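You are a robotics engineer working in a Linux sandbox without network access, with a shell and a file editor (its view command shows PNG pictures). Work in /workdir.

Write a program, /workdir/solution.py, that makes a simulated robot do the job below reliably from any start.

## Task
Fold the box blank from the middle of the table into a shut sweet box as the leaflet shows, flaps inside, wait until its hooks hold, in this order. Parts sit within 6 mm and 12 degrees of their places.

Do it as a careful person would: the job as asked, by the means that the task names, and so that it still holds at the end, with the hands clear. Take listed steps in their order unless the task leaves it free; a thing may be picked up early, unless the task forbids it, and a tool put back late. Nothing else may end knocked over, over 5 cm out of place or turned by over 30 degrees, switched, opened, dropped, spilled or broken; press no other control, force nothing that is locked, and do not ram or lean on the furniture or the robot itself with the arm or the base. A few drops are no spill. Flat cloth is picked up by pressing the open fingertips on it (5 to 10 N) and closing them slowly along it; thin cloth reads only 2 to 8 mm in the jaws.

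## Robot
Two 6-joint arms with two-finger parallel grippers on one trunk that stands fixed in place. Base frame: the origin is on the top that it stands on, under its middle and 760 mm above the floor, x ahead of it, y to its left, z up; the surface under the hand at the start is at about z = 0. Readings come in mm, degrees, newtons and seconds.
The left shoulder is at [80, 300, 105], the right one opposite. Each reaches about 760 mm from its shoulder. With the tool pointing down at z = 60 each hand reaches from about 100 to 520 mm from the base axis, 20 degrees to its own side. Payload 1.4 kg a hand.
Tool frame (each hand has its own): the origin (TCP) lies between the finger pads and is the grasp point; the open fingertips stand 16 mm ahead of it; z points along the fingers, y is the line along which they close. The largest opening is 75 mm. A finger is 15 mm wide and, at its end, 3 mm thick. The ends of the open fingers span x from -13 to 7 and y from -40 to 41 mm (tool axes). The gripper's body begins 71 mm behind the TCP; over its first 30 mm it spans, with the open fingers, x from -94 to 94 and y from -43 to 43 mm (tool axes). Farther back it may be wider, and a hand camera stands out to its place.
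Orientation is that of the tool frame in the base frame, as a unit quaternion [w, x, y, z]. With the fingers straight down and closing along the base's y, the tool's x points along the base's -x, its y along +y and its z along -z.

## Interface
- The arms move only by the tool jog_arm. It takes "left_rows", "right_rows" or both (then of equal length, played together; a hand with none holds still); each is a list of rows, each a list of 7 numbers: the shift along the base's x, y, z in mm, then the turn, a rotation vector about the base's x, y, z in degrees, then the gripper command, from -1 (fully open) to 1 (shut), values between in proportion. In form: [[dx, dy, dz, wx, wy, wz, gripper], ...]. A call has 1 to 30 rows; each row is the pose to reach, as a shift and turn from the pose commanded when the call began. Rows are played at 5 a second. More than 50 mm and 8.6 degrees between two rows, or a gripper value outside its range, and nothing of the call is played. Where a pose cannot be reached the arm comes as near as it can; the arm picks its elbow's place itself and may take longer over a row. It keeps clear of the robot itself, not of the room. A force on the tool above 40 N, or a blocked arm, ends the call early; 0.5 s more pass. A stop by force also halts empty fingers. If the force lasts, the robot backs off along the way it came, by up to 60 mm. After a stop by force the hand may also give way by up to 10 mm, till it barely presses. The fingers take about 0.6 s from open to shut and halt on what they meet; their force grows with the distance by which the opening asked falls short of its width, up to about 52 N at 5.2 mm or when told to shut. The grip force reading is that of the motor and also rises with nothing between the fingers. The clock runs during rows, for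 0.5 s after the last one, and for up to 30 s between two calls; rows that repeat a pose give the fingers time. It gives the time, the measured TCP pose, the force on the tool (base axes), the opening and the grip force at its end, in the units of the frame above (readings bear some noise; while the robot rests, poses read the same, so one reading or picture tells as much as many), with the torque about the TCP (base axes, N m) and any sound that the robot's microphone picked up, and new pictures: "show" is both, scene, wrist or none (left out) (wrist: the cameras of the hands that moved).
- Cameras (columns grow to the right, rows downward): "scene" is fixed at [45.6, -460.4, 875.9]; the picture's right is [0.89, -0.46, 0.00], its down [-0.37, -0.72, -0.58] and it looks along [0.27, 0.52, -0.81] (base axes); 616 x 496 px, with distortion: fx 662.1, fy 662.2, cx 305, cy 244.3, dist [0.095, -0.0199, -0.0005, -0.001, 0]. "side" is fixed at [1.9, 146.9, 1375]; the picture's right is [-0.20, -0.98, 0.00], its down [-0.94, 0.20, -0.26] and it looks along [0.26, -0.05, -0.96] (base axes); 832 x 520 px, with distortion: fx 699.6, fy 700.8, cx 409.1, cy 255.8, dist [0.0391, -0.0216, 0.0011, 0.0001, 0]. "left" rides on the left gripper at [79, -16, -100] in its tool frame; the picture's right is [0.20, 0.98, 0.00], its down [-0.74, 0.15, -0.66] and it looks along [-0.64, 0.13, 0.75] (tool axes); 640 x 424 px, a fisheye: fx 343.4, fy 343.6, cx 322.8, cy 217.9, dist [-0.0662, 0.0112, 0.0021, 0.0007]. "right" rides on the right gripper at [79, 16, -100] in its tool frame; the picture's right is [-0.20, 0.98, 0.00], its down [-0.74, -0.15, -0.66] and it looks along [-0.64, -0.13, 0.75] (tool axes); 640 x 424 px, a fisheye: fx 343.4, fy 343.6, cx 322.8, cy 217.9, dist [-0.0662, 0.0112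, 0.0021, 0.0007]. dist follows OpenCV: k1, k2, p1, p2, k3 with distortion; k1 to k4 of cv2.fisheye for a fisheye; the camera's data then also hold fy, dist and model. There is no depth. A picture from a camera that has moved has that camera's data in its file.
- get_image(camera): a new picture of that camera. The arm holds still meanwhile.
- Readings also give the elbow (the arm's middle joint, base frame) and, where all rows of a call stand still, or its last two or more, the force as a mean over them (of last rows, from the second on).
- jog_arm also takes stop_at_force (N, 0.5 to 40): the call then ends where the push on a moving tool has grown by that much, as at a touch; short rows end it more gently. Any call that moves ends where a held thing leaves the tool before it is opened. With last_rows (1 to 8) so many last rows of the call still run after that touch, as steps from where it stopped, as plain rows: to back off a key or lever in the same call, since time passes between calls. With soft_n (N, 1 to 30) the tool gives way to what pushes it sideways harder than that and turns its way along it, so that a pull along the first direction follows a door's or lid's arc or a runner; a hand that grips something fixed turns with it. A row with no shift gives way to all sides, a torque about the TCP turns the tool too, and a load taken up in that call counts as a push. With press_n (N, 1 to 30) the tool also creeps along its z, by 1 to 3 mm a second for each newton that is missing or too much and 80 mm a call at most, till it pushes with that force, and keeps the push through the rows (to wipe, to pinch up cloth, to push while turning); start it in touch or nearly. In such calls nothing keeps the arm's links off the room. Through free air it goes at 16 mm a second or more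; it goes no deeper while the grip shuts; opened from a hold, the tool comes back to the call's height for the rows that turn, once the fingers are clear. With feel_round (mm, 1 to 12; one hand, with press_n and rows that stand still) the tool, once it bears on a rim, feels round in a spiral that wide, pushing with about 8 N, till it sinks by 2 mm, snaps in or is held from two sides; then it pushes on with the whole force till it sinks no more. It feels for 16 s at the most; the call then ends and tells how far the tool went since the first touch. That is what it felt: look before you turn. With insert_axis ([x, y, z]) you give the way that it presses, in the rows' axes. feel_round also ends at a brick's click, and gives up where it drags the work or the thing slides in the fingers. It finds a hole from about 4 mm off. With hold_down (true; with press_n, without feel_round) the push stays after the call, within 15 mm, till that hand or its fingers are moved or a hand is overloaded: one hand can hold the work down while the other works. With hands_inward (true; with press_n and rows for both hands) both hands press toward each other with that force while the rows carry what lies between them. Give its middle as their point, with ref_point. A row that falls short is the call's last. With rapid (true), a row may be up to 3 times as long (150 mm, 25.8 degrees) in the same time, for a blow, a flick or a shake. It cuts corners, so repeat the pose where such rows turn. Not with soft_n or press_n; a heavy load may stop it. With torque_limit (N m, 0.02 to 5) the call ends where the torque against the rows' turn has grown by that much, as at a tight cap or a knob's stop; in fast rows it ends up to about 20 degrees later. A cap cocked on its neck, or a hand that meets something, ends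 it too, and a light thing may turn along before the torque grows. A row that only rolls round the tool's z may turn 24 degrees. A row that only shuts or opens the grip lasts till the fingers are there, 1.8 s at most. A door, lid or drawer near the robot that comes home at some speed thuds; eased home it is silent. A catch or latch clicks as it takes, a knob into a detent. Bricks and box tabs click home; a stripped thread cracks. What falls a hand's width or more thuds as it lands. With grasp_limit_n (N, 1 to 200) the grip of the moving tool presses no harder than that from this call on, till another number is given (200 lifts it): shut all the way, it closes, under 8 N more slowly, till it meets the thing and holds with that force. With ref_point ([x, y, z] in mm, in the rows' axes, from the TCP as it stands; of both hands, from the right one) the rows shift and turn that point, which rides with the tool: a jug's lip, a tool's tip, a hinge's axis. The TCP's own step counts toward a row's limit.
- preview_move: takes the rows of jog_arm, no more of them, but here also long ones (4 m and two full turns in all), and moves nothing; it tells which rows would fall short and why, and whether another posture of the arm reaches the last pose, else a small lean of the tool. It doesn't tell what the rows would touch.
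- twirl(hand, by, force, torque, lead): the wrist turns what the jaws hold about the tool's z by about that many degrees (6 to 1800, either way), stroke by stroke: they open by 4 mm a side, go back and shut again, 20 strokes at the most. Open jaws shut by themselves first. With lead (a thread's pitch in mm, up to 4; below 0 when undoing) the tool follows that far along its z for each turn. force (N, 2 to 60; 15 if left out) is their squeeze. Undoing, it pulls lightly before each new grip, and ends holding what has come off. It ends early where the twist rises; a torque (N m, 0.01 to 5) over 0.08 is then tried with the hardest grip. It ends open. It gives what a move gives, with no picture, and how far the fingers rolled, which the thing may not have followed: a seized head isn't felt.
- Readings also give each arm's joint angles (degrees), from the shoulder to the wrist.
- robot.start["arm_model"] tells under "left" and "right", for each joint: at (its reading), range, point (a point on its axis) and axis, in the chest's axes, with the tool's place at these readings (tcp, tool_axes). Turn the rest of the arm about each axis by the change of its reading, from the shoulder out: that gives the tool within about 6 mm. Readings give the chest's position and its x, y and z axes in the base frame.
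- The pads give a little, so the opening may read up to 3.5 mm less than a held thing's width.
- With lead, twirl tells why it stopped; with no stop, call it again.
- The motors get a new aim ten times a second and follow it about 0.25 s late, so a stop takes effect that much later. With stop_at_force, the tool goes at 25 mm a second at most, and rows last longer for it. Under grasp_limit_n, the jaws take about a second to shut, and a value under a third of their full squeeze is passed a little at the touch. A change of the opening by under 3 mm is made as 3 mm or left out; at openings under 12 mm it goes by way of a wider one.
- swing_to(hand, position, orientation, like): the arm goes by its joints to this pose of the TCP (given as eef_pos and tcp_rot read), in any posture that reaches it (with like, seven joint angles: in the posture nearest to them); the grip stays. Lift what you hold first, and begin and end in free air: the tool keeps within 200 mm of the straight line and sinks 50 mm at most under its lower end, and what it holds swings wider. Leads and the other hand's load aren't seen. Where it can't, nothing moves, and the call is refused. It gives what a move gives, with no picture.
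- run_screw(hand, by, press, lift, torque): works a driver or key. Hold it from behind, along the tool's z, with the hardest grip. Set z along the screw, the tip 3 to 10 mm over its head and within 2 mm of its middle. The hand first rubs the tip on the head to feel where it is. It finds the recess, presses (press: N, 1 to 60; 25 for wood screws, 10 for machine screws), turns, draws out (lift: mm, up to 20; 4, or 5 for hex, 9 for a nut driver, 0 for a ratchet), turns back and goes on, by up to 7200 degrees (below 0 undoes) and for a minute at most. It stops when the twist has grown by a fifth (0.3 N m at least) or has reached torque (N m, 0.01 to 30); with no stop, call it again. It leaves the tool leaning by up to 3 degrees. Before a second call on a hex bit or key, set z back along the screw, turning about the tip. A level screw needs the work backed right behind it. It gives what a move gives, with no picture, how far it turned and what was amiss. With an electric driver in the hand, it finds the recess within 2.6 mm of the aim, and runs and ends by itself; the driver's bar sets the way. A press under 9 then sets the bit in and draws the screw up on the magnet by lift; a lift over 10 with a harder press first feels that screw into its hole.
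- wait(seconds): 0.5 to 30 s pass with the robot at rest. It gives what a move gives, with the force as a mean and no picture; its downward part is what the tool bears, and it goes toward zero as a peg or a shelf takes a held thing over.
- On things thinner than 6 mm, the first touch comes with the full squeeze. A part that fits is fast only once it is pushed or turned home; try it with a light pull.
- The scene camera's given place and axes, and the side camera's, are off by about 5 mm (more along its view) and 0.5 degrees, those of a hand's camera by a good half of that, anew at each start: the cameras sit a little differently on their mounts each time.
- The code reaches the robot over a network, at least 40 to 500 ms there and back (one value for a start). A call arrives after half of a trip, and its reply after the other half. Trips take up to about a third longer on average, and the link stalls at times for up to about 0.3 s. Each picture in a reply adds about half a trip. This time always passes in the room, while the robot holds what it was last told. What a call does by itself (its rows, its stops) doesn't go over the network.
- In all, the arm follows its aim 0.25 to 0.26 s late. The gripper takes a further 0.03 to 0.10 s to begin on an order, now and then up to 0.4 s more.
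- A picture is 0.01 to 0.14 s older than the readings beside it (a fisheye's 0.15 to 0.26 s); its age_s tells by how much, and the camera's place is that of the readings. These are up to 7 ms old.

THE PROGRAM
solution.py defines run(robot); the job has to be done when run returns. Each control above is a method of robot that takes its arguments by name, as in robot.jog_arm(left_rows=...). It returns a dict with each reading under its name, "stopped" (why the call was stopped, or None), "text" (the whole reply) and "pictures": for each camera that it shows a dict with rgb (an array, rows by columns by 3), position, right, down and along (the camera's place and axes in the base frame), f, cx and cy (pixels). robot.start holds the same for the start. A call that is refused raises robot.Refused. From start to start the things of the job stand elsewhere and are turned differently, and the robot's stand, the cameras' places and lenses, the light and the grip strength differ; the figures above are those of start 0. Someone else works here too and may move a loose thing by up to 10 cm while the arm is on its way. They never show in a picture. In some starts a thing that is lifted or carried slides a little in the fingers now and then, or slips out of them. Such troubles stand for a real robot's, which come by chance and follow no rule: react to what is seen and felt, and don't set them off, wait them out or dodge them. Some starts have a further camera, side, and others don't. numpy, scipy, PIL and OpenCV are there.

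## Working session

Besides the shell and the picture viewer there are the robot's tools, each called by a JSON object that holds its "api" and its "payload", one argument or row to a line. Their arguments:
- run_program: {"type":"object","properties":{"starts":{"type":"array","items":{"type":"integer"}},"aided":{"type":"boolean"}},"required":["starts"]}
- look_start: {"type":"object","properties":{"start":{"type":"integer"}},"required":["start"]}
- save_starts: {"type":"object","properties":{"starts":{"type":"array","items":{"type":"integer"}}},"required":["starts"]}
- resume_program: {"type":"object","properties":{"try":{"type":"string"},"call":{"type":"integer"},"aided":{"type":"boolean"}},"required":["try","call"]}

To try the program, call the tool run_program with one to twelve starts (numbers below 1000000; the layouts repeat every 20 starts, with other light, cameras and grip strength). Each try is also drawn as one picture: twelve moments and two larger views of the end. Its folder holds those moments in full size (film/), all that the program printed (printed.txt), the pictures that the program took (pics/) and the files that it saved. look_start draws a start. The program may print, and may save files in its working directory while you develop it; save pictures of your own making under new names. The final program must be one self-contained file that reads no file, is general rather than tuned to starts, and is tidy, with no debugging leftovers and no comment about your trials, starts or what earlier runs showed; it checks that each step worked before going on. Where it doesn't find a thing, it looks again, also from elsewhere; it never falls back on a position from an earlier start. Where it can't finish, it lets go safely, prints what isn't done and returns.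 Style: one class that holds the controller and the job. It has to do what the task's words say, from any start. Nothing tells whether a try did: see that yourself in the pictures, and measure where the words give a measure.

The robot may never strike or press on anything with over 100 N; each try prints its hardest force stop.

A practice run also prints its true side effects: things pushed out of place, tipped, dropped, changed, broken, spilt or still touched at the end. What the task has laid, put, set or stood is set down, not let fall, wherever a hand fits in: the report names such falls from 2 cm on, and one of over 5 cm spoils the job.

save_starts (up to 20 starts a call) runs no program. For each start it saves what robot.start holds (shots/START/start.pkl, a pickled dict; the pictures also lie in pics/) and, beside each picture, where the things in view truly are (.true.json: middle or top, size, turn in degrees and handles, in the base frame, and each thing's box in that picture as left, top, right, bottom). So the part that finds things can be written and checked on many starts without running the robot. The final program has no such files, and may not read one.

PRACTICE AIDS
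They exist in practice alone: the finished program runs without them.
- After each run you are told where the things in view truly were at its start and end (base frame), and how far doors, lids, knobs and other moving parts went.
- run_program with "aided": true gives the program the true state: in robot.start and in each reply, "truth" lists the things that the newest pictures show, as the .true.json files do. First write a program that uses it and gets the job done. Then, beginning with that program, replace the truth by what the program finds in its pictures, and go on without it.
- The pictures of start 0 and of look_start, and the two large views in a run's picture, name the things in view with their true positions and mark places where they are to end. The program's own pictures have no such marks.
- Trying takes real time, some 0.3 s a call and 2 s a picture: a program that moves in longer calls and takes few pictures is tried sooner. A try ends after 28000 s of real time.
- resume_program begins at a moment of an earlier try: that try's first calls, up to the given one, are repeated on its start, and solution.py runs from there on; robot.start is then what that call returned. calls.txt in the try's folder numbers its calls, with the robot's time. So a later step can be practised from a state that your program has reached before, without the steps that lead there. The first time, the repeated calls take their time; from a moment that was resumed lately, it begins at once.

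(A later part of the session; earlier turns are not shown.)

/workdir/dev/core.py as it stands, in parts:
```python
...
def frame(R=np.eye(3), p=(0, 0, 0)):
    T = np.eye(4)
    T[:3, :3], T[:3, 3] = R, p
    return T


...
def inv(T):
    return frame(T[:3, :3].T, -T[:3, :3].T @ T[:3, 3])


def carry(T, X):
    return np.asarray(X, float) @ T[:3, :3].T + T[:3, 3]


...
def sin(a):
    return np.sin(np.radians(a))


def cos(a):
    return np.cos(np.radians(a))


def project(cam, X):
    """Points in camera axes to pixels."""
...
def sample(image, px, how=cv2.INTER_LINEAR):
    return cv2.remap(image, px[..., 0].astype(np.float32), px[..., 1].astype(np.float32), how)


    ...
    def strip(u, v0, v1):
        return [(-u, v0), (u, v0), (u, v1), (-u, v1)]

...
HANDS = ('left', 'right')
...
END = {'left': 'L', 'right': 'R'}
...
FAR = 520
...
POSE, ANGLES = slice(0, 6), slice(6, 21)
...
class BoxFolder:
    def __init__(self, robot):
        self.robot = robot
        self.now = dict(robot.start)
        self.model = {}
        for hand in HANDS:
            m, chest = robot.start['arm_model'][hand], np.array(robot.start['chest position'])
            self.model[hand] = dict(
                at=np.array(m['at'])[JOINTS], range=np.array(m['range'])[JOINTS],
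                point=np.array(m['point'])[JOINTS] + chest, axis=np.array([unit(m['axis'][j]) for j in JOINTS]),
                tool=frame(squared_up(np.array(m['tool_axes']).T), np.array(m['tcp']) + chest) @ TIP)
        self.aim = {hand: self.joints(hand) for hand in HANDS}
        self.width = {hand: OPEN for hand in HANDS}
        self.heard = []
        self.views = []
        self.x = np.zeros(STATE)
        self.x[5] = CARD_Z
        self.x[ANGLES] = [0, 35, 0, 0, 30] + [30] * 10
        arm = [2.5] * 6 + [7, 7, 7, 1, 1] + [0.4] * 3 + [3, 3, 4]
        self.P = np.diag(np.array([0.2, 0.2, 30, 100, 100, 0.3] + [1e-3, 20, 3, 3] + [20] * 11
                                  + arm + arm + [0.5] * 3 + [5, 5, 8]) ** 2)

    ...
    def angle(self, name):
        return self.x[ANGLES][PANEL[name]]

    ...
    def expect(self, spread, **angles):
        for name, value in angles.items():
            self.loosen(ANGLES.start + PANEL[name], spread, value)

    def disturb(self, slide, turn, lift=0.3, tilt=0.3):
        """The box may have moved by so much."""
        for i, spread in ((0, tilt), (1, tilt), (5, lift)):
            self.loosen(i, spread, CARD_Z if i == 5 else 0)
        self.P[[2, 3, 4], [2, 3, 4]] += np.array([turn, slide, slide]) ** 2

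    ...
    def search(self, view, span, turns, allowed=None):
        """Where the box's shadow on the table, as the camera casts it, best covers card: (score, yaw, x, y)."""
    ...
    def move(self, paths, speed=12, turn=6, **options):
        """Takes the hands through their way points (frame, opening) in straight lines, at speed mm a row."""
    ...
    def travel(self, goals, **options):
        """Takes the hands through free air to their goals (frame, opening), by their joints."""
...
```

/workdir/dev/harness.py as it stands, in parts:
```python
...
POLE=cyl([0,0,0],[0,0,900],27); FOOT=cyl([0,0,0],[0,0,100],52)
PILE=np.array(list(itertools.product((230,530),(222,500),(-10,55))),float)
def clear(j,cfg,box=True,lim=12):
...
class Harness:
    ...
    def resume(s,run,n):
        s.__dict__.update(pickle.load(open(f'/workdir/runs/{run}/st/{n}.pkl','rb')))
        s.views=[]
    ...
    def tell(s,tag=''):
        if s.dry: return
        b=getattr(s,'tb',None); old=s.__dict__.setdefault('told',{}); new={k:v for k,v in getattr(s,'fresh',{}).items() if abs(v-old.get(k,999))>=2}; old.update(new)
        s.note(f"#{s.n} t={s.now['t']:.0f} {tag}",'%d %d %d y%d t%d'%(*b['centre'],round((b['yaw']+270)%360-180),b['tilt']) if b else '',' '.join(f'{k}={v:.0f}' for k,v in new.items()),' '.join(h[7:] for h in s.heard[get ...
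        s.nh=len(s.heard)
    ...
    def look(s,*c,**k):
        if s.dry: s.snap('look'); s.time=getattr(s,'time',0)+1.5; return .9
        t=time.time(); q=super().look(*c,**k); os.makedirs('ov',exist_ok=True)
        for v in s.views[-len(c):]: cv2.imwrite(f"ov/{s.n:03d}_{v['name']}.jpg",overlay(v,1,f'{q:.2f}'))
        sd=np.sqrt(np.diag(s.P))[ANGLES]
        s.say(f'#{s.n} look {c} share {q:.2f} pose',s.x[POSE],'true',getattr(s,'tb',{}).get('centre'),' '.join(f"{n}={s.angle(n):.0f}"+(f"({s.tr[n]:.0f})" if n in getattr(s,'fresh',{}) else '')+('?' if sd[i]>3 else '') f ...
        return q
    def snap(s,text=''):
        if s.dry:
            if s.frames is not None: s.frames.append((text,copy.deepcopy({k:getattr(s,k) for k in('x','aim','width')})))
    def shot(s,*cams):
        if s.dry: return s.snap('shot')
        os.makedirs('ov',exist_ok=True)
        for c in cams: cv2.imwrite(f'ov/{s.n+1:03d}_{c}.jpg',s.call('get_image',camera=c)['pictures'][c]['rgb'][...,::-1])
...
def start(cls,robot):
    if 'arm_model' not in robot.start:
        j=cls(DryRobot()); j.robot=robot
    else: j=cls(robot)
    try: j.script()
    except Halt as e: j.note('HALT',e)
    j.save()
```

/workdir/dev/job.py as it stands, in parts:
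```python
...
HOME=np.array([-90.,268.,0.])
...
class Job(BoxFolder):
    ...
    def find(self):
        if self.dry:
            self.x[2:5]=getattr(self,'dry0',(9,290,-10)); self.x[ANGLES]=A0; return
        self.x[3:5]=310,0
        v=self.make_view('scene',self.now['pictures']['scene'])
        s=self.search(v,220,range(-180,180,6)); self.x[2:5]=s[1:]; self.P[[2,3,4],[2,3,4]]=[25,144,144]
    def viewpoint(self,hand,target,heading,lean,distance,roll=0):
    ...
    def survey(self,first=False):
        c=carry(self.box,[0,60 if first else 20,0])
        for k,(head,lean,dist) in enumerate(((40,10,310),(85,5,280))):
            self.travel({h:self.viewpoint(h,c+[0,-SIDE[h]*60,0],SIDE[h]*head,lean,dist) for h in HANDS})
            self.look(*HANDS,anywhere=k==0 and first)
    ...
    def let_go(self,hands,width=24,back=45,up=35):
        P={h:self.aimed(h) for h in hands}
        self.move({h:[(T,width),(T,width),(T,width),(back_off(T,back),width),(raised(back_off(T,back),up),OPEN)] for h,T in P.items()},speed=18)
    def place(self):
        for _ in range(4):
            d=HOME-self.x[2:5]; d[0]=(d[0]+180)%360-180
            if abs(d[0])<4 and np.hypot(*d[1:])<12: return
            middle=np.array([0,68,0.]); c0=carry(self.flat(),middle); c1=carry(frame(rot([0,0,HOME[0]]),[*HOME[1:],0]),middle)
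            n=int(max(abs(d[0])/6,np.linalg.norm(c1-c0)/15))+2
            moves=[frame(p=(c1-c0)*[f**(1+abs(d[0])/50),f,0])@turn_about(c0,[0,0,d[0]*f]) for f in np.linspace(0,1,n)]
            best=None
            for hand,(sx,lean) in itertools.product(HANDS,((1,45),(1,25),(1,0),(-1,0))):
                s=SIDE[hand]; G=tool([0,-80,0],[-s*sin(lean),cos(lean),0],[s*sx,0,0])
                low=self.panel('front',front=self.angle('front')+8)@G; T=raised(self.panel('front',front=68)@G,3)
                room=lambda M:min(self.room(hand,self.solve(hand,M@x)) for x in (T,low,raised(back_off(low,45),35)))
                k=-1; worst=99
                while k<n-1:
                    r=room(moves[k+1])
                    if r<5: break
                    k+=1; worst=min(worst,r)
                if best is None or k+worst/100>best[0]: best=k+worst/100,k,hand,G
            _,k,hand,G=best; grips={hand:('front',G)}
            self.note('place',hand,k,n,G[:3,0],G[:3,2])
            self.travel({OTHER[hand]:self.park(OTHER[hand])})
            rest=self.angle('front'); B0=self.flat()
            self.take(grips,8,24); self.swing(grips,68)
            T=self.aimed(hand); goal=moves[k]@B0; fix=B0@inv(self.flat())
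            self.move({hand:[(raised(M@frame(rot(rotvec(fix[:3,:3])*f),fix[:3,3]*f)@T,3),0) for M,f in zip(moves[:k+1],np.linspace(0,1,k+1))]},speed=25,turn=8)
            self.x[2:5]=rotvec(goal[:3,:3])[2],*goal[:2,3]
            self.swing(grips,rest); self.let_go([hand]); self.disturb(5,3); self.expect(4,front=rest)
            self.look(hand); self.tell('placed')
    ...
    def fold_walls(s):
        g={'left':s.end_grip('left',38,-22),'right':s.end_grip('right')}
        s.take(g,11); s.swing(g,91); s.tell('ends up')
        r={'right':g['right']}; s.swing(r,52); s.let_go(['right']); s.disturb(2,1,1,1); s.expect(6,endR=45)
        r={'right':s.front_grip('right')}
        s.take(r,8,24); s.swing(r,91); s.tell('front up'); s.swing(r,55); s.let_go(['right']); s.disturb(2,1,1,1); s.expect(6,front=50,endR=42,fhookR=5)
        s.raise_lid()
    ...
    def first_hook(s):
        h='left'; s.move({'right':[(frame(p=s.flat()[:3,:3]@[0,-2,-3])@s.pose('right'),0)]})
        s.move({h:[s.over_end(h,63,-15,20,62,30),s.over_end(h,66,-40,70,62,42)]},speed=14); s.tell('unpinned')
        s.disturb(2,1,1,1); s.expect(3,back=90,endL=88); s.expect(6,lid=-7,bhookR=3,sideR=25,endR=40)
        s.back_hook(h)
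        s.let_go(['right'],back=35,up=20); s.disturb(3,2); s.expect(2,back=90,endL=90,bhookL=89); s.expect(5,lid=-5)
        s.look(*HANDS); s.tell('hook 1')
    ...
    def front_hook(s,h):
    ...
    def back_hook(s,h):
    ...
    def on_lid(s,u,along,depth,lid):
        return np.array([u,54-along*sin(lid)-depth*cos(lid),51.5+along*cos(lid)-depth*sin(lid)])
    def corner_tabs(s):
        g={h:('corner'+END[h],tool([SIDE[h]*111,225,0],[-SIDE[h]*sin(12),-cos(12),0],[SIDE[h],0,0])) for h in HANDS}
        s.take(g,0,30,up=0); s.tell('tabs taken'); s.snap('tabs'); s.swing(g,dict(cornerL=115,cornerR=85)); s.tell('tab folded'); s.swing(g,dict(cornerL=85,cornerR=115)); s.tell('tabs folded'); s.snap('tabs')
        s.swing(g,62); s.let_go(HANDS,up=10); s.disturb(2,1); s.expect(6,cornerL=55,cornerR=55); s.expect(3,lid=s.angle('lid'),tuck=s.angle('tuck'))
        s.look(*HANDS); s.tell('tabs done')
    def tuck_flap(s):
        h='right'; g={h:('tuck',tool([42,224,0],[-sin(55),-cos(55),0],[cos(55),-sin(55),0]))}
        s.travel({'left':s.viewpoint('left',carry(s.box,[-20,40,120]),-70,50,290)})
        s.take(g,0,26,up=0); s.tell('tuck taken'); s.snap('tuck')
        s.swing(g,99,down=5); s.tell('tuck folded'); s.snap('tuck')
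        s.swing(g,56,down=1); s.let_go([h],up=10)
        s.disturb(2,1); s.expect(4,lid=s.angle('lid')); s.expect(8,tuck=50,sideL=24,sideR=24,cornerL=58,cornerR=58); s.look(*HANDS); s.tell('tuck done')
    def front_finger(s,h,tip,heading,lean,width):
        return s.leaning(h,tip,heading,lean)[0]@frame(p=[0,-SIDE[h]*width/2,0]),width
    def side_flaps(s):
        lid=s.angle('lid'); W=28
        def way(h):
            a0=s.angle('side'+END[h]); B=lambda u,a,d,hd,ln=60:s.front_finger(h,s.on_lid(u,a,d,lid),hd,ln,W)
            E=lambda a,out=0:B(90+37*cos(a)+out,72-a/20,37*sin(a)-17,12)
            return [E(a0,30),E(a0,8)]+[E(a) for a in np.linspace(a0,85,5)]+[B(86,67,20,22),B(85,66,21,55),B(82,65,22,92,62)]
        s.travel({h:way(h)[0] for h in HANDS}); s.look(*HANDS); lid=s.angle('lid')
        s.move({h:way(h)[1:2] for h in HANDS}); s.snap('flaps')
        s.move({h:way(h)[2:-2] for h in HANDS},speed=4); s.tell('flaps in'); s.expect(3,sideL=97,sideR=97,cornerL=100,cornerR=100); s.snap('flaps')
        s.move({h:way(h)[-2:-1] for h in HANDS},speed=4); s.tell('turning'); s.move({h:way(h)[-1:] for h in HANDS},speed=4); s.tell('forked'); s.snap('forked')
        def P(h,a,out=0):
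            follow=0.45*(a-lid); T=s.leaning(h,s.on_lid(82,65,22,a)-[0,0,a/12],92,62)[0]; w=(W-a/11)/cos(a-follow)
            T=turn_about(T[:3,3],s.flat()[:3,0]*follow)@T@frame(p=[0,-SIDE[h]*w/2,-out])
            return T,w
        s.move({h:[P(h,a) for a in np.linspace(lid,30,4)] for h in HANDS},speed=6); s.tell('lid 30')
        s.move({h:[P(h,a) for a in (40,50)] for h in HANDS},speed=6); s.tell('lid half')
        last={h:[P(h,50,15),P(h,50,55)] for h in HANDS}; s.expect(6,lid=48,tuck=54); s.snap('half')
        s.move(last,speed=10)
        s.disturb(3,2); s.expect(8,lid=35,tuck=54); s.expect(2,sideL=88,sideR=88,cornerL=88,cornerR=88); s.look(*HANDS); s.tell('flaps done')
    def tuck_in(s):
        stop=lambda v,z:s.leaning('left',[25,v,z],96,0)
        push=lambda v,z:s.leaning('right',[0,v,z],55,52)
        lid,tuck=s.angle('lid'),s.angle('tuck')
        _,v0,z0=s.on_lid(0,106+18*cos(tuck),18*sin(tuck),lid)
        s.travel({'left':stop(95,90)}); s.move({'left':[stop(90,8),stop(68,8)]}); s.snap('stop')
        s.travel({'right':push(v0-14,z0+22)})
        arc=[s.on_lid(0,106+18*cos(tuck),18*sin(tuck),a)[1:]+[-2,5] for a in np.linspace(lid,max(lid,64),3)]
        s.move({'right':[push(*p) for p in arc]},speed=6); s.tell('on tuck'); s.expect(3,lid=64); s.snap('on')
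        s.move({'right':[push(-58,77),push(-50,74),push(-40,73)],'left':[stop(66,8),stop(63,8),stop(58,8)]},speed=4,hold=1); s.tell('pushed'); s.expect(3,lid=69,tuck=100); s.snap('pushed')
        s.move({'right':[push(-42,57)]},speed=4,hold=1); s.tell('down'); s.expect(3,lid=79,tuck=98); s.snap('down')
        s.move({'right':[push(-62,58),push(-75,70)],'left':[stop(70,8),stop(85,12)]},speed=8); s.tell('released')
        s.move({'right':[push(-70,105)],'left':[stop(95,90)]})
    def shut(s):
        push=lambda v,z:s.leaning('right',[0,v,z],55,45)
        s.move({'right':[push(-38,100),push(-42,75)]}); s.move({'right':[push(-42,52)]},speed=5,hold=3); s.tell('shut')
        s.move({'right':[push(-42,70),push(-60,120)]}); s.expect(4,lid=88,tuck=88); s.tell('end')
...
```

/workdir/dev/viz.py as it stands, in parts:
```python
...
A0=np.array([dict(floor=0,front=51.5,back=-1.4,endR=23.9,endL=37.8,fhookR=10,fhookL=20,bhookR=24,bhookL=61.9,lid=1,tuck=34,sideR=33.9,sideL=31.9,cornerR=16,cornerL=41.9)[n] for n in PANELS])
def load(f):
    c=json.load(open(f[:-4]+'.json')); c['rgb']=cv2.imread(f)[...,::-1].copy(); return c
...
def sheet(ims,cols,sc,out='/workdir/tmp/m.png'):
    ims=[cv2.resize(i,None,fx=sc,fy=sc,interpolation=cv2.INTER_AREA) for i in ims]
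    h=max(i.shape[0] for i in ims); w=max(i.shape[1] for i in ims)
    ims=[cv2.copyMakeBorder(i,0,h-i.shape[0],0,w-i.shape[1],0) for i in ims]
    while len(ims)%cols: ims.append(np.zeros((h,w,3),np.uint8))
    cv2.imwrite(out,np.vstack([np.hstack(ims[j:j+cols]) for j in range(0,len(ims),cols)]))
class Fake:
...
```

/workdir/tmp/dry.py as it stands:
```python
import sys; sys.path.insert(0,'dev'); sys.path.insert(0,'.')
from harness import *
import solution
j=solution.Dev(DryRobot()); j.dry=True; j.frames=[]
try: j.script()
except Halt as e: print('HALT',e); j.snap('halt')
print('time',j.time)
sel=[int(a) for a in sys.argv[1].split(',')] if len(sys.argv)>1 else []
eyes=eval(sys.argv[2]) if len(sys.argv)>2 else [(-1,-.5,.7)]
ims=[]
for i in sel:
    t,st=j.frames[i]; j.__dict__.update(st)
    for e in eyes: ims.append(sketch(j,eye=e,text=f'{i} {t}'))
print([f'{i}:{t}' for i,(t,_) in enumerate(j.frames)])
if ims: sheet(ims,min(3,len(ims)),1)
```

```bash
cd /workdir; python - <<'E'
s=open('dev/job.py').read()
a=s.index("    def side_flaps(s):"); b=s.index("    def tuck_in(s):")
s=s[:a]+'''    def side_flaps(s):
        def B(h,u,a,d,heading,lid,down=0):
            return s.front_finger(h,s.on_lid(u,a,d,lid)-[0,0,down],heading,60+max(lid,0)/7,28)
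        def E(h,a,out=0): return B(h,90+37*cos(a)+out,72-a/20,37*sin(a)-17,12,s.angle('lid'))
        rest=lambda h:s.angle('side'+END[h])
        s.travel({h:E(h,rest(h),30) for h in HANDS}); s.look(*HANDS); lid=s.angle('lid')
        s.move({h:[E(h,rest(h),8)] for h in HANDS}); s.snap('flaps')
        s.move({h:[E(h,a) for a in np.linspace(rest(h),85,5)]+[B(h,86,67,20,22,lid)] for h in HANDS},speed=4,hold=1); s.tell('flaps in'); s.expect(3,sideL=97,sideR=97,cornerL=100,cornerR=100); s.snap('flaps')
        s.move({h:[B(h,86,67,20,28,a,min(3,(a-lid)/4)) for a in np.linspace(lid,56,7)[1:]] for h in HANDS},speed=5); s.tell('lid half')
        s.expect(6,lid=52,tuck=47); s.snap('half')
        s.move({h:[B(h,98,67,20,28,56,3),B(h,135,80,20,40,40)] for h in HANDS},speed=8)
        s.disturb(3,2); s.expect(8,lid=48,tuck=47); s.expect(2,sideL=88,sideR=88,cornerL=88,cornerR=88); s.look(*HANDS); s.tell('flaps done')
'''+s[b:]
open('dev/job.py','w').write(s)
E
cat > solution.py <<'E'
import sys; sys.path.insert(0,'/workdir/dev')
from harness import *
from job import *
class Dev(Harness,Job):
    def script(s):
        s.resume('030_start0',158)
        s.side_flaps(); s.tuck_in(); s.shut(); s.shot('scene')
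def run(robot): start(Dev,robot)
E
python tmp/dry.py 5,6,7,8 "[(0,-1,.02)]"
```

```text
  side_flaps:180 lr rows 21 margin 29 
  side_flaps:181 lr rows 2 margin 30 l.f/sideL=10 r.f/sideR=10
  side_flaps:182 lr rows 18 margin 32 l.f/cornerL=-4 r.f/cornerR=-3 r.f/sideR=-2 l.f/sideL=-2 l.rack/cornerL=7
  side_flaps:183 lr rows 18 margin 8 l.f/sideL=1 r.f/sideR=1 r.f/cornerR=4 l.f/cornerL=4
  side_flaps:185 lr rows 8 margin 7 r.f/sideR=5 l.f/sideL=6 l.f/lid=8 r.f/cornerR=10 l.f/tuck=10 l.f/cornerL=10 r.f/tuck=11 r.f/lid=11
  tuck_in:192 l rows 11 margin 6 
  tuck_in:192 l rows 9 margin 9 l.rack/lid=-1 l.f/lid=1 l.f/back=1 l.rack/back=7 l.f/table=8
  tuck_in:193 r rows 8 margin 21 l.rack/lid=-1 l.f/lid=1 l.f/back=1 l.rack/back=7 l.f/table=8
  tuck_in:195 r rows 10 margin 35 r.f/tuck=-1 l.rack/lid=-1 l.f/lid=1 l.f/back=1 l.rack/back=7 l.f/table=8
  tuck_in:196 rl rows 11 margin 27 l.f/lid=-5 l.f/back=-5 r.f/tuck=-3 r.f/lid=-1 l.rack/lid=2 r.rack/tuck=3 l.rack/back=7 l.f/floor=7 l.f/table=8
  tuck_in:197 r rows 5 margin 29 l.f/lid=-4 l.f/back=-4 r.f/tuck=-2 r.f/lid=-2 l.rack/lid=3 r.f/front=4 r.rack/lid=5 r.rack/tuck=6 l.rack/back=7
  tuck_in:198 rl rows 6 margin 25 l.f/lid=-4 l.f/back=-4 r.f/tuck=-1 r.f/lid=-1 r.f/front=2 l.rack/lid=5 l.rack/back=7 l.f/table=8 l.f/floor=10
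  tuck_in:199 rl rows 7 margin 6 
  shut:202 r rows 6 margin 39 r.f/lid=1 r.f/tuck=2
  shut:202 r rows 5 margin 36 r.f/tuck=-2 r.f/lid=-2 r.f/front=3 r.rack/tuck=8 r.rack/lid=9
  shut:203 r rows 7 margin 38 r.f/tuck=-2 r.f/lid=-2 r.f/front=7
time 47.39999999999999
['0:look', '1:flaps', '2:flaps', '3:half', '4:look', '5:stop', '6:on', '7:pushed', '8:down', '9:shot']
```

View /workdir/tmp/m.png

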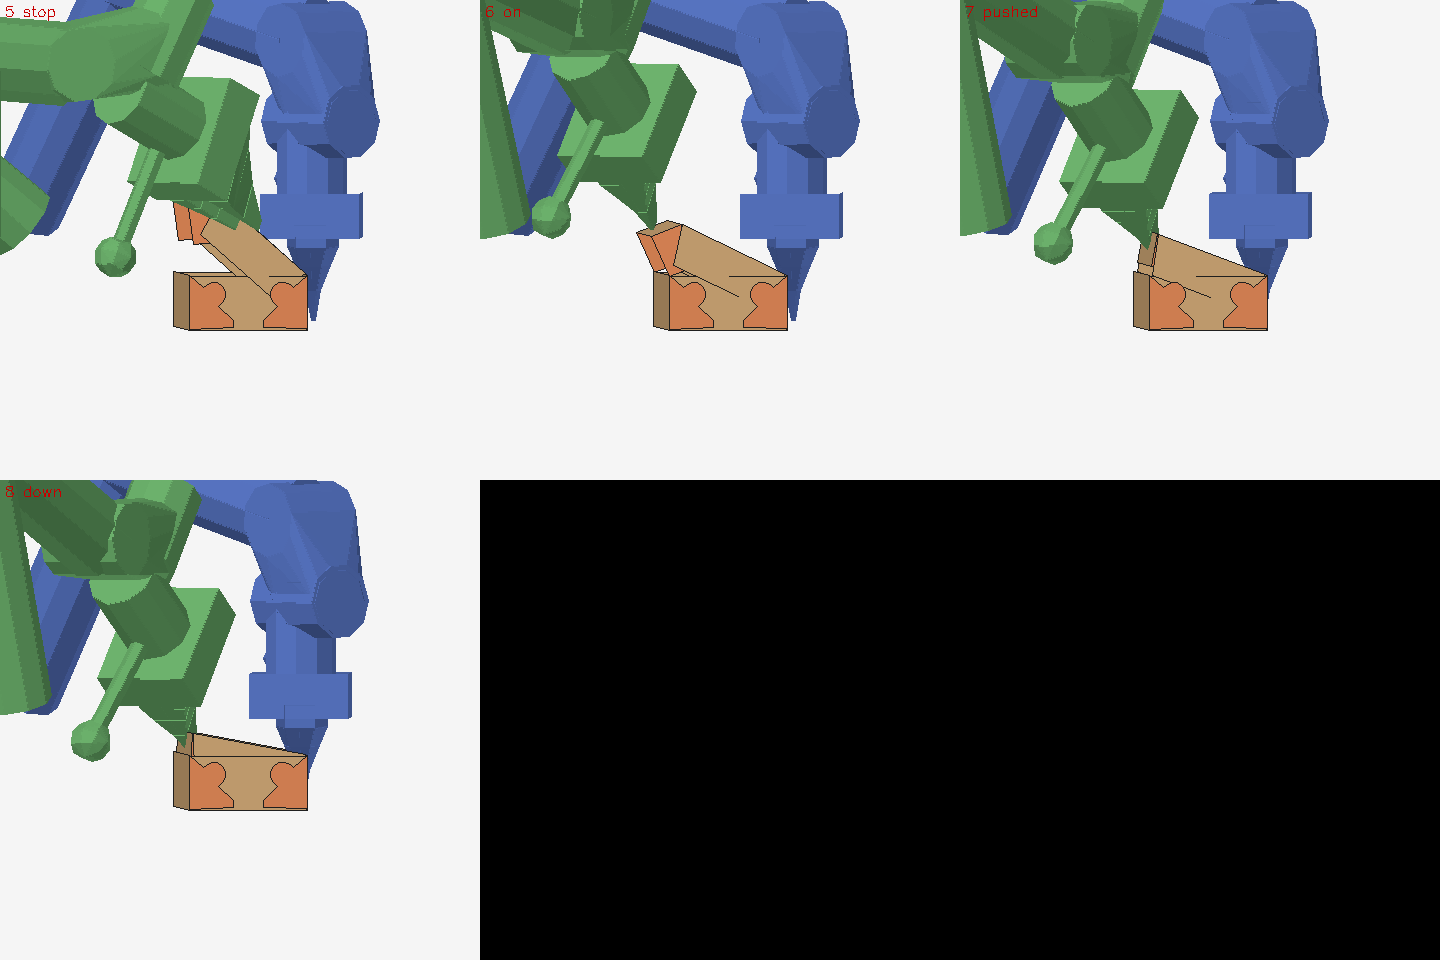

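{"api": "resume_program", "payload": {
  "try": "runs/030_start0",
  "call": 158,
  "aided": true
}}

```text
start 0: the program ran to its end; ended at 348 s after 23 calls; force stops 0; side effects: none; picture: runs/033_start0/film.png
truly, at the start (base frame, mm): box blank middle [290.0, -10.0, 1.0], turned -81.0 degrees; far front hook tab middle [426.0, 342.0, 26.0], turned to 20.0 degrees (shut 90.0, open 0.0); far lid corner tab middle [359.0, 224.0, 14.0], turned to 16.0 degrees (shut 90.0, open 0.0); far front hook tab middle [355.0, 400.0, 12.0], turned to -0.0 degrees (shut 90.0, open 0.0); far end wall middle [478.0, 396.0, 25.0], turned to 22.0 degrees (shut 90.0, open 0.0); front wall middle [342.0, 408.0, 20.0], turned to 13.0 degrees (shut 90.0, open 0.0); near lid corner tab middle [343.0, 399.0, 3.0], turned to 0.0 degrees (shut 90.0, open 0.0); near lid corner tab middle [334.0, 395.0, 2.0], turned to 0.0 degrees (shut 90.0, open 0.0); near lid corner tab middle [337.0, 410.0, 4.0], turned to 0.0 degrees (shut 90.0, open 0.0); mobile phone middle [311.0, -378.0, 5.0], turned -93.0 degrees; far lid side flap middle [367.0, 161.0, 11.0], turned to 33.9 degrees (shut 90.0, open 0.0); near lid corner tab middle [300.0, 392.0, 1.0], turned to 0.0 degrees (shut 90.0, open 0.0); tuck flap middle [256.0, 210.0, 9.0], turned to 34.0 degrees (shut 90.0, open 0.0); box blank middle [392.0, 468.0, 16.0], turned -130.0 degrees; near lid side flap middle [603.0, -261.0, 139.0], turned to 88.7 degrees (shut 90.0, open 0.0); front wall middle [322.0, 462.0, 14.0], turned to -0.0 degrees (shut 90.0, open 0.0)
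truly, at the end (base frame, mm): box blank middle [277.0, -1.0, 1.0], turned 180.0 degrees; back wall middle [331.0, -1.0, 26.0], turned to 90.0 degrees (shut 90.0, open 0.0); tuck flap middle [224.0, -1.0, 32.0], turned to 86.2 degrees (shut 90.0, open 0.0); lid middle [278.0, -1.0, 49.0], turned to 91.7 degrees (shut 90.0, open 0.0); front wall middle [222.0, -1.0, 26.0], turned to 89.4 degrees (shut 90.0, open 0.0); near back hook tab middle [313.0, 90.0, 23.0], turned to 88.5 degrees (shut 90.0, open 0.0); far lid corner tab middle [243.0, -86.0, 30.0], turned to 89.0 degrees (shut 90.0, open 0.0); near lid side flap middle [278.0, 87.0, 31.0], turned to 88.6 degrees (shut 90.0, open 0.0); far front hook tab middle [240.0, -91.0, 24.0], turned to 88.9 degrees (shut 90.0, open 0.0); near end wall middle [277.0, 88.0, 25.0], turned to 89.6 degrees (shut 90.0, open 0.0); far lid side flap middle [277.0, -88.0, 31.0], turned to 88.6 degrees (shut 90.0, open 0.0); near lid corner tab middle [243.0, 85.0, 30.0], turned to 89.0 degrees (shut 90.0, open 0.0); far end wall middle [277.0, -90.0, 25.0], turned to 89.7 degrees (shut 90.0, open 0.0); near front hook tab middle [240.0, 90.0, 24.0], turned to 88.7 degrees (shut 90.0, open 0.0); far back hook tab middle [313.0, -92.0, 23.0], turned to 88.7 degrees (shut 90.0, open 0.0); far lid side flap middle [558.0, -111.0, 137.0], turned to 88.7 degrees (shut 90.0, open 0.0)
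truly, parts that move: far front hook tab turns from 90 (shut) to 0 (open) degrees: 20 at the start, 20 to 20 on the way, 20 at the end; far lid corner tab turns from 90 (shut) to 0 (open) degrees: 16 at the start, 16 to 96.6 on the way, 89 at the end; far front hook tab turns from 90 (shut) to 0 (open) degrees: -0 at the start, -0 to -0 on the way, -0 at the end; far end wall turns from 90 (shut) to 0 (open) degrees: 22 at the start, 22 to 89.7 on the way, 89.7 at the end; front wall turns from 90 (shut) to 0 (open) degrees: 13 at the start, 13 to 13 on the way, 13 at the end; near lid corner tab turns from 90 (shut) to 0 (open) degrees: 0 at the start, 0 to 0 on the way, 0 at the end; near lid corner tab turns from 90 (shut) to 0 (open) degrees: 0 at the start, 0 to 0 on the way, 0 at the end; near lid corner tab turns from 90 (shut) to 0 (open) degrees: 0 at the start, 0 to 0 on the way, 0 at the end
#164 t=311 flaps in 282 0 1 y-87 t0 sideL=97 sideR=96 cornerR=97 cornerL=97 lid=-3 tuck=46 
#165 t=315 lid half 281 0 1 y-87 t0 sideL=93 cornerL=93 lid=48 
#169 t=319 flaps done 279 0 1 y-87 t0 cornerL=88 cornerR=88 sideL=88 sideR=88 
#173 t=331 on tuck 276 0 1 y-87 t0 tuck=49 lid=63 
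#174 t=334 pushed 278 0 1 y-91 t0 tuck=102 lid=72 
#175 t=336 down 278 0 1 y-91 t0 lid=80 
#176 t=338 released 277 -1 1 y-90 t0 tuck=95 
#179 t=345 shut 277 -1 1 y-90 t0 tuck=86 lid=92 
#180 t=347 end 277 -1 1 y-90 t0
```

View /workdir/runs/033_start0/film.png

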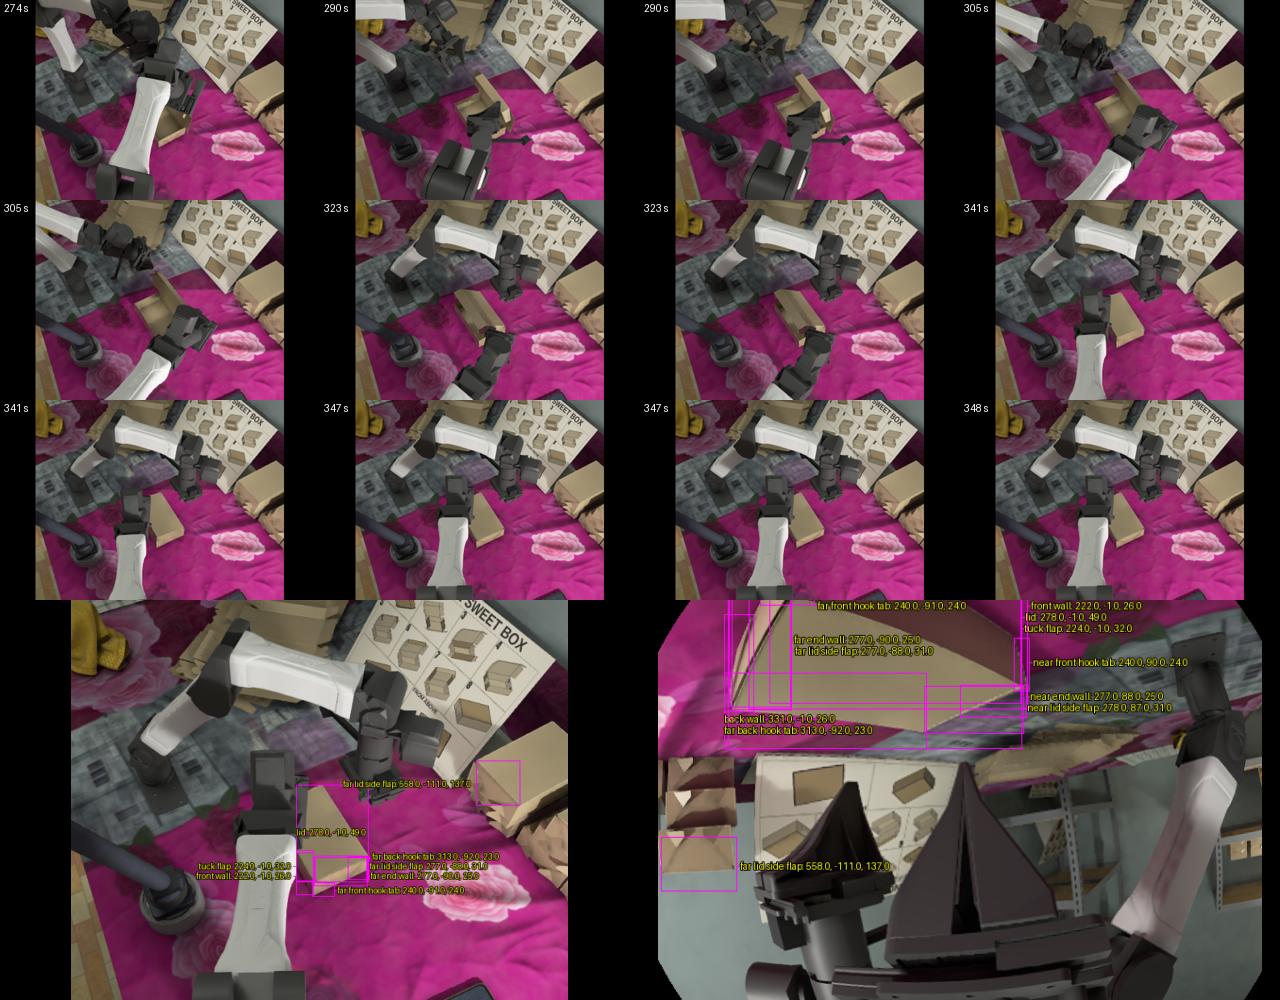

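```bash
cd /workdir; cut -c1-330 runs/033_start0/full.txt | sed -n '/#165/,$p' | grep -v "^=="
cp dev/job.py dev/job_v1.py
```

```text
#165 t=315.3 side_flaps:183 | l at [-100.3   -5.7   67.7] err [-2.   0.3 -0.4] [0.2 0.5 0.1] F [ 0.7 -0.7  1.3] w 26.8 | r at [99.6 -5.8 68. ] err [ 1.3  0.2 -0.2] [-0.1 -0.6 -0.3] F [1.5 0.9 1.6] w 27.6
      T: [281.0, 0.0, 1.0] sideL=93 sideR=96 cornerR=96 cornerL=93 endL=90 fhookL=89 fhookR=89 endR=90 bhookL=88 bhookR=89 lid=48 tuck=46 front=90 back=90
    > heard: thud, thud, thud, thud
#166 t=317.8 side_flaps:185 | l at [-145.7   -3.6   97.9] err [ 0.  -0.  -0.8] [0.2 0.1 0. ] F [-1.5  0.8  2.2] w 26.8 | r at [146.   -3.3  99.2] err [0.3 0.3 0.5] [ 0.1  0.3 -0.3] F [ 0.5 -1.2 -2.1] w 27.6
      T: [279.0, 0.0, 1.0] cornerL=88 cornerR=88 sideL=88 sideR=88 endL=90 fhookL=89 endR=90 fhookR=89 bhookL=88 bhookR=89 tuck=46 lid=47 front=90 back=90
#169 look ('left', 'right') share 0.39 pose [ -0.1   0.3 -85.6 273.4   1.9   1.2] true [279.0, 0.0, 1.0] front=90(90) back=90(90) lid=47(47) tuck=47(46) endR=91(90) fhookR=91(89) bhookR=88(89) sideR=88(88) cornerR=89(88) endL=89(90) fhookL=91(89) bhookL=89(88) sideL=89(88) cornerL=88(88) 2.7s
#170 t=323.3 tuck_in:192 | l at [-25.6  94.6  89.3] err [-0.7  0.   0. ] [ 0.4 -0.2  0.2] F [-6.1 -5.  -3.1] w 0.0
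      T: [279.0, 0.0, 1.0] cornerR=88 sideR=88 lid=47 back=90 endR=90 fhookR=89 sideL=88 bhookR=89 bhookL=88 tuck=46 endL=90 cornerL=88 fhookL=89 front=90
#171 t=325.9 tuck_in:192 | l at [-25.6  69.    6.7] err [-0.6  1.1 -0.4] [ 0.1 -0.3 -0.1] F [1.1 2.  0.7] w 0.0
      T: [277.0, 0.0, 1.0] back=90 bhookL=88 cornerR=88 sideR=88 lid=47 endL=90 sideL=88 endR=90 fhookR=89 bhookR=89 fhookL=89 front=90 cornerL=88 tuck=46
#172 t=328.3 tuck_in:193 | r at [  1.  -57.4 142.4] err [ 0.9 -1.  -0.3] [ 0.3 -0.3  0.4] F [-0.3  0.9  2.3] w 0.0
      T: [276.0, 0.0, 1.0] back=90 tuck=46 bhookL=88 lid=46 cornerR=88 endL=90 sideL=88 cornerL=88 bhookR=89 fhookL=89 sideR=88 front=90 endR=90 fhookR=89
#173 t=331.1 tuck_in:195 | r at [ -0.2 -60.5  95.7] err [-0.3 -0.   0.7] [-0.1  0.2  0.3] F [-0.2  0.6  2.2] w 0.0
      T: [276.0, 0.0, 1.0] tuck=49 back=90 bhookL=88 lid=63 cornerR=88 front=90 endL=90 sideL=88 cornerL=88 sideR=88 fhookR=89 bhookR=89 fhookL=89 endR=90
    > heard: thud
#174 t=334.3 tuck_in:196 | r at [ -2.6 -50.1  69.1] err [-2.6 -9.8 -2.6] [-2.3  0.6  1.7] F [ 1.4 -4.1 -0. ] w 0.0 | l at [-20.8  68.2   7.4] err [ 4.2 10.2  0.3] [ 2.2 -1.1  0. ] F [3.2 6.7 0. ] w 0.0
      T: [278.0, 0.0, 1.0] tuck=102 back=90 front=90 lid=72 bhookL=88 cornerR=89 endL=90 sideR=88 sideL=88 fhookR=89 cornerL=89 endR=90 fhookL=89 bhookR=89
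#175 t=336.3 tuck_in:197 | r at [ -3.3 -52.2  54.2] err [ -3.4 -10.   -1.4] [-2.3  0.7  2.1] F [-0.1 -2.9  2.1] w 0.0
      T: [278.0, 0.0, 1.0] tuck=102 back=90 front=90 lid=80 bhookL=88 cornerR=89 fhookR=89 endL=90 sideL=88 sideR=88 cornerL=89 endR=90 fhookL=89 bhookR=89
#176 t=338.3 tuck_in:198 | r at [  0.7 -75.4  67.6] err [ 0.6 -0.1 -0.9] [-0.1  0.2  0.2] F [ 0.6  1.9 -1. ] w 0.0 | l at [-25.6  85.6  11.5] err [-0.6  0.6  0.3] [ 0.2 -0.2  0.1] F [-5.9 -5.  -1. ] w 0.0
      T: [277.0, -1.0, 1.0] tuck=95 back=90 front=89 bhookL=88 lid=80 cornerR=89 fhookR=89 endL=90 sideL=88 sideR=88 cornerL=89 endR=90 fhookL=89 bhookR=89
#177 t=340.5 tuck_in:199 | r at [ -0.  -69.7 103.3] err [-0.1  0.8 -0.2] [-0.   0.3 -0.1] F [-0.4 -0.1 -2. ] w 0.0 | l at [-26.   95.   89.9] err [-1.1  0.4  0.6] [ 0.3 -0.2  0. ] F [-2.2 -2.6 -0.6] w 0.0
      T: [277.0, -1.0, 1.0] tuck=95 front=89 back=90 lid=80 cornerR=89 bhookL=88 fhookR=89 sideR=88 cornerL=89 sideL=88 endL=90 endR=90 fhookL=89 bhookR=89
#178 t=342.5 shut:202 | r at [  1.3 -42.9  73.3] err [ 1.2 -0.5 -0.3] [ 0.  -0.1 -0. ] F [-1.6  1.3  1.1] w 0.0
      T: [277.0, -1.0, 1.0] tuck=95 lid=80 front=89 cornerR=89 back=90 sideR=88 fhookR=89 cornerL=89 endR=90 bhookL=88 sideL=88 fhookL=89 endL=90 bhookR=89
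    > heard: thud, thud
#179 t=344.9 shut:202 | r at [ -0.2 -42.5  50.6] err [-0.2 -0.3  0. ] [ 0.1 -0.   0. ] F [0.6 0.2 1.4] w 0.0
      T: [277.0, -1.0, 1.0] tuck=86 front=89 lid=92 cornerR=89 fhookR=89 sideR=89 back=90 endR=90 cornerL=89 fhookL=89 sideL=89 bhookL=88 endL=90 bhookR=89
#180 t=347.1 shut:203 | r at [  0.1 -61.  117.5] err [ 0.1 -0.5 -1. ] [0.2 0.1 0.1] F [ 0.3  1.1 -1. ] w 0.0
      T: [277.0, -1.0, 1.0] back=90 tuck=86 lid=92 front=89 bhookL=88 cornerR=89 sideL=89 fhookR=89 endL=90 sideR=89 cornerL=89 endR=90 fhookL=89 bhookR=89
```

```bash
cd /workdir; python - <<'E'
s=open('dev/job.py').read()
s=s.replace("self.P[[2,3,4],[2,3,4]]=[25,144,144]","self.P[[2,3,4],[2,3,4]]=[25,144,144]; self.home=np.array([-90,270,min(0,(self.x[4]+10)/2)])")
s=s.replace("self.x[ANGLES]=A0; return","self.x[ANGLES]=A0; self.home=self.x[2:5].copy(); return").replace("d=HOME-","d=self.home-").replace("HOME[0]]),[*HOME[1:],0]","self.home[0]]),[*self.home[1:],0]")
s=s.replace("s.travel({'left':stop(95,90)}); s.move({'left':[stop(90,8),stop(68,8)]})","s.travel({'left':stop(95,80)}); s.move({'left':[stop(90,8),stop(72,8)]})").replace("'left':[stop(95,90)]","'left':[stop(95,80)]")
open('dev/job.py','w').write(s)
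E
cat > solution.py <<'E'
import sys; sys.path.insert(0,'/workdir/dev')
from harness import *
from job import *
class Dev(Harness,Job):
    def script(s):
        s.dry0=(-90,270,-50); s.find()
        if not s.dry: s.survey(True); s.place()
        s.survey(); s.fold_walls(); s.first_hook(); s.front_hook('left'); s.let_go(['right']); s.front_hook('right'); s.back_hook('right'); s.let_go(['left'])
        s.corner_tabs(); s.tuck_flap(); s.side_flaps(); s.tuck_in(); s.shut(); s.shot('scene')
def run(robot): start(Dev,robot)
E
python tmp/dry.py | python -c "
import sys,re
for l in sys.stdin:
    m=re.search(r'margin (-?\d+)',l)
    bad=[x for x in re.findall(r'\S+=-?\d+',l) if re.search(r'PILE|FAR|pole|base|upper|/r\.|(cam|motor|w4|w5|fore|stalk)/',x) and int(x.split('=')[1])<8]
    if not m: print(l[:100].strip())
    elif int(m.group(1))<5 or bad: print(l.split('margin')[0],m.group(1),bad)
"; python - <<'E'
import json,glob
for n in range(20):
    t=json.load(open(f'/workdir/shots/{n}/pics/000_scene.true.json')) if glob.glob(f'/workdir/shots/{n}/pics/000_scene.true.json') else None
    T=t if isinstance(t,list) else t.get('things',t)
    print(n,[x['centre'][:2] for x in T if x['name']=='box blank' and x['centre'][1]<100],end='; ')
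E
```

```text
  swing:44 r rows 8  4 []
  let_go:55 r rows 8  4 []
  take:38 r rows 7  45 ['r.w5/FAR=1']
  take:39 r rows 2  47 ['r.w5/FAR=1']
  pin:114 l rows 1  51 ['r.w5/FAR=1']
  pin:114 l rows 9  43 ['r.w5/FAR=1']
  back_hook:151 l rows 6  29 ['l.w5/PILE=7']
  back_hook:152 l rows 7  32 ['l.w5/PILE=7']
  front_hook:133 l rows 24  16 ['l.cam/PILE=2']
  take:36 r rows 12  17 ['l.cam/PILE=2']
  take:38 r rows 6  6 ['l.cam/PILE=2']
  take:39 r rows 1  6 ['l.cam/PILE=2']
  swing:44 r rows 6  9 ['l.cam/PILE=2']
  front_hook:139 l rows 7  35 ['l.cam/PILE=-22', 'l.stalk/PILE=-10']
  front_hook:141 l rows 10  27 ['l.cam/PILE=-1']
  off:145 l rows 8  29 ['l.cam/PILE=-17', 'l.stalk/PILE=-5']
  let_go:55 r rows 8  27 ['l.cam/PILE=-8', 'l.stalk/PILE=6']
HALT the right hand cannot reach [ 234. -204.   68.]
time 121.09999999999992
['0:look', '1:look', '2:look', '3:look', '4:look', '5:look', '6:wiped', '7:look', '8:look', '9:look'
0 [[290.0, -10.0]]; 1 [[290.0, -60.0]]; 2 [[340.0, -10.0]]; 3 [[290.0, -10.0]]; 4 [[290.0, -110.0]]; 5 [[290.0, -10.0]]; 6 [[290.0, -10.0]]; 7 [[290.0, -10.0]]; 8 [[290.0, -110.0]]; 9 [[290.0, -10.0]]; 10 [[290.0, -10.0]]; 11 [[290.0, -10.0]]; 12 [[340.0, -60.0]]; 13 [[290.0, -110.0]]; 14 [[340.0, -10.0]]; 15 [[290.0, -10.0]]; 16 [[340.0, -10.0]]; 17 [[290.0, -10.0]]; 18 [[290.0, -10.0]]; 19 [[290.0, -10.0]]; 
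```

```bash
cd /workdir; cat > tmp/top.py <<'E'
import sys; sys.path.insert(0,'dev')
from viz import *
ims=[]
for n,c,z in eval(sys.argv[1]):
    cam=Fake(n).start['pictures'][c]; C=frame(np.column_stack([cam['right'],cam['down'],cam['along']]),cam['position'])
    xs=np.arange(650,0,-1.5); ys=np.arange(550,-450,-1.5); Y,X=np.meshgrid(ys,xs)
    im=sample(cam['rgb'][...,::-1].copy(),project(cam,carry(inv(C),np.dstack([X,Y,X*0+z]))))
    for x in range(100,650,100): r=int((650-x)/1.5); im[r]=im[r]//2+127; cv2.putText(im,str(x),(2,r-2),0,.4,(0,255,255))
    for y in range(-400,550,100): r=int((550-y)/1.5); im[:,r]=im[:,r]//2+127; cv2.putText(im,str(y),(r+2,12),0,.4,(0,255,255))
    ims.append(im)
sheet(ims,2,1)
E
python -c "
import pickle
print([n for n in range(20) if 'side' in pickle.load(open(f'shots/{n}/start.pkl','rb'))['pictures']])"; python tmp/top.py "[(0,'side',20),(4,'scene',20),(13,'scene',20),(12,'scene',20)]"
```

```text
[0, 1, 2, 3, 4, 5, 6, 7, 8, 9, 10, 11, 12, 13, 14, 15, 16, 17, 18, 19]
```

```bash
cd /workdir; python tmp/top.py "[(0,'side',20),(4,'side',20),(13,'scene',20),(12,'side',20)]"
```

```text
(no output)
```

View /workdir/tmp/m.png

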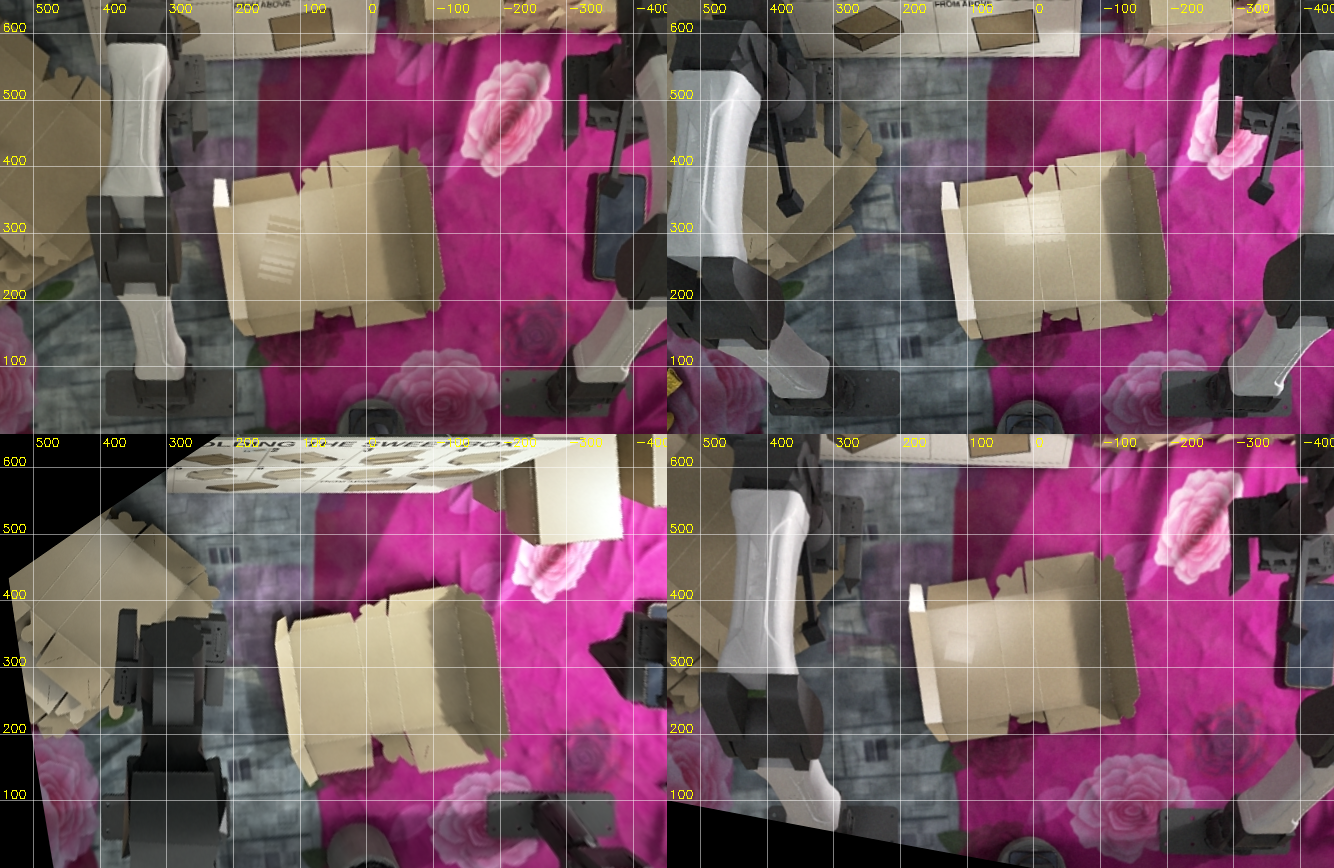

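```bash
cd /workdir; python - <<'E'
s=open('dev/harness.py').read()
s=s.replace("PILE=np.array(list(itertools.product((230,530),(222,500),(-10,55))),float)","PILE=np.array([[x,y,z] for x,y in ((420,218),(295,265),(215,345),(200,520),(540,520),(540,340)) for z in (-10,45)],float)")
open('dev/harness.py','w').write(s)
s=open('dev/job.py').read()
s=s.replace("np.array([-90,270,min(0,(self.x[4]+10)/2)])","np.array([-90.,270,-10])")
open('dev/job.py','w').write(s)
E
sed -i 's/s.dry0=(-90,270,-50)/s.dry0=(-90,270,-10)/' solution.py
cat > tmp/chk.sh <<'E'
python tmp/dry.py "$@" | python -c "
import sys,re
for l in sys.stdin:
    m=re.search(r'margin (-?\d+)',l)
    bad=[x for x in re.findall(r'\S+=-?\d+',l) if re.search(r'PILE|FAR|pole|base|upper|/r\.|(cam|motor|w4|w5|fore|stalk)/',x) and int(x.split('=')[1])<8]
    if not m: print(l[:100].strip())
    elif int(m.group(1))<6 or bad: print(l.split('margin')[0],m.group(1),bad)
"
E
bash tmp/chk.sh
```

```text
  take:38 lr rows 6  5 []
  take:39 lr rows 2  5 []
  take:38 r rows 7  48 ['r.w5/FAR=3']
  take:39 r rows 2  50 ['r.w5/FAR=3']
  pin:114 l rows 1  43 ['r.w5/FAR=3']
  pin:114 l rows 9  45 ['r.w5/FAR=3']
  back_hook:151 l rows 6  28 ['l.rack/PILE=-8']
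  back_hook:152 l rows 8  29 ['l.rack/PILE=2']
  back_hook:154 l rows 8  28 ['l.rack/PILE=4']
  front_hook:139 l rows 7  29 ['l.cam/PILE=1']
  off:145 l rows 8  26 ['l.cam/PILE=1']
  let_go:55 r rows 8  30 ['l.cam/PILE=3']
  front_hook:133 r rows 4  17 ['l.cam/PILE=3']
  take:36 l rows 7  29 ['l.cam/PILE=7']
HALT the right hand cannot reach [320. -52. 151.]
time 199.90000000000018
['0:look', '1:look', '2:look', '3:look', '4:look', '5:look', '6:wiped', '7:look', '8:look', '9:look'
```

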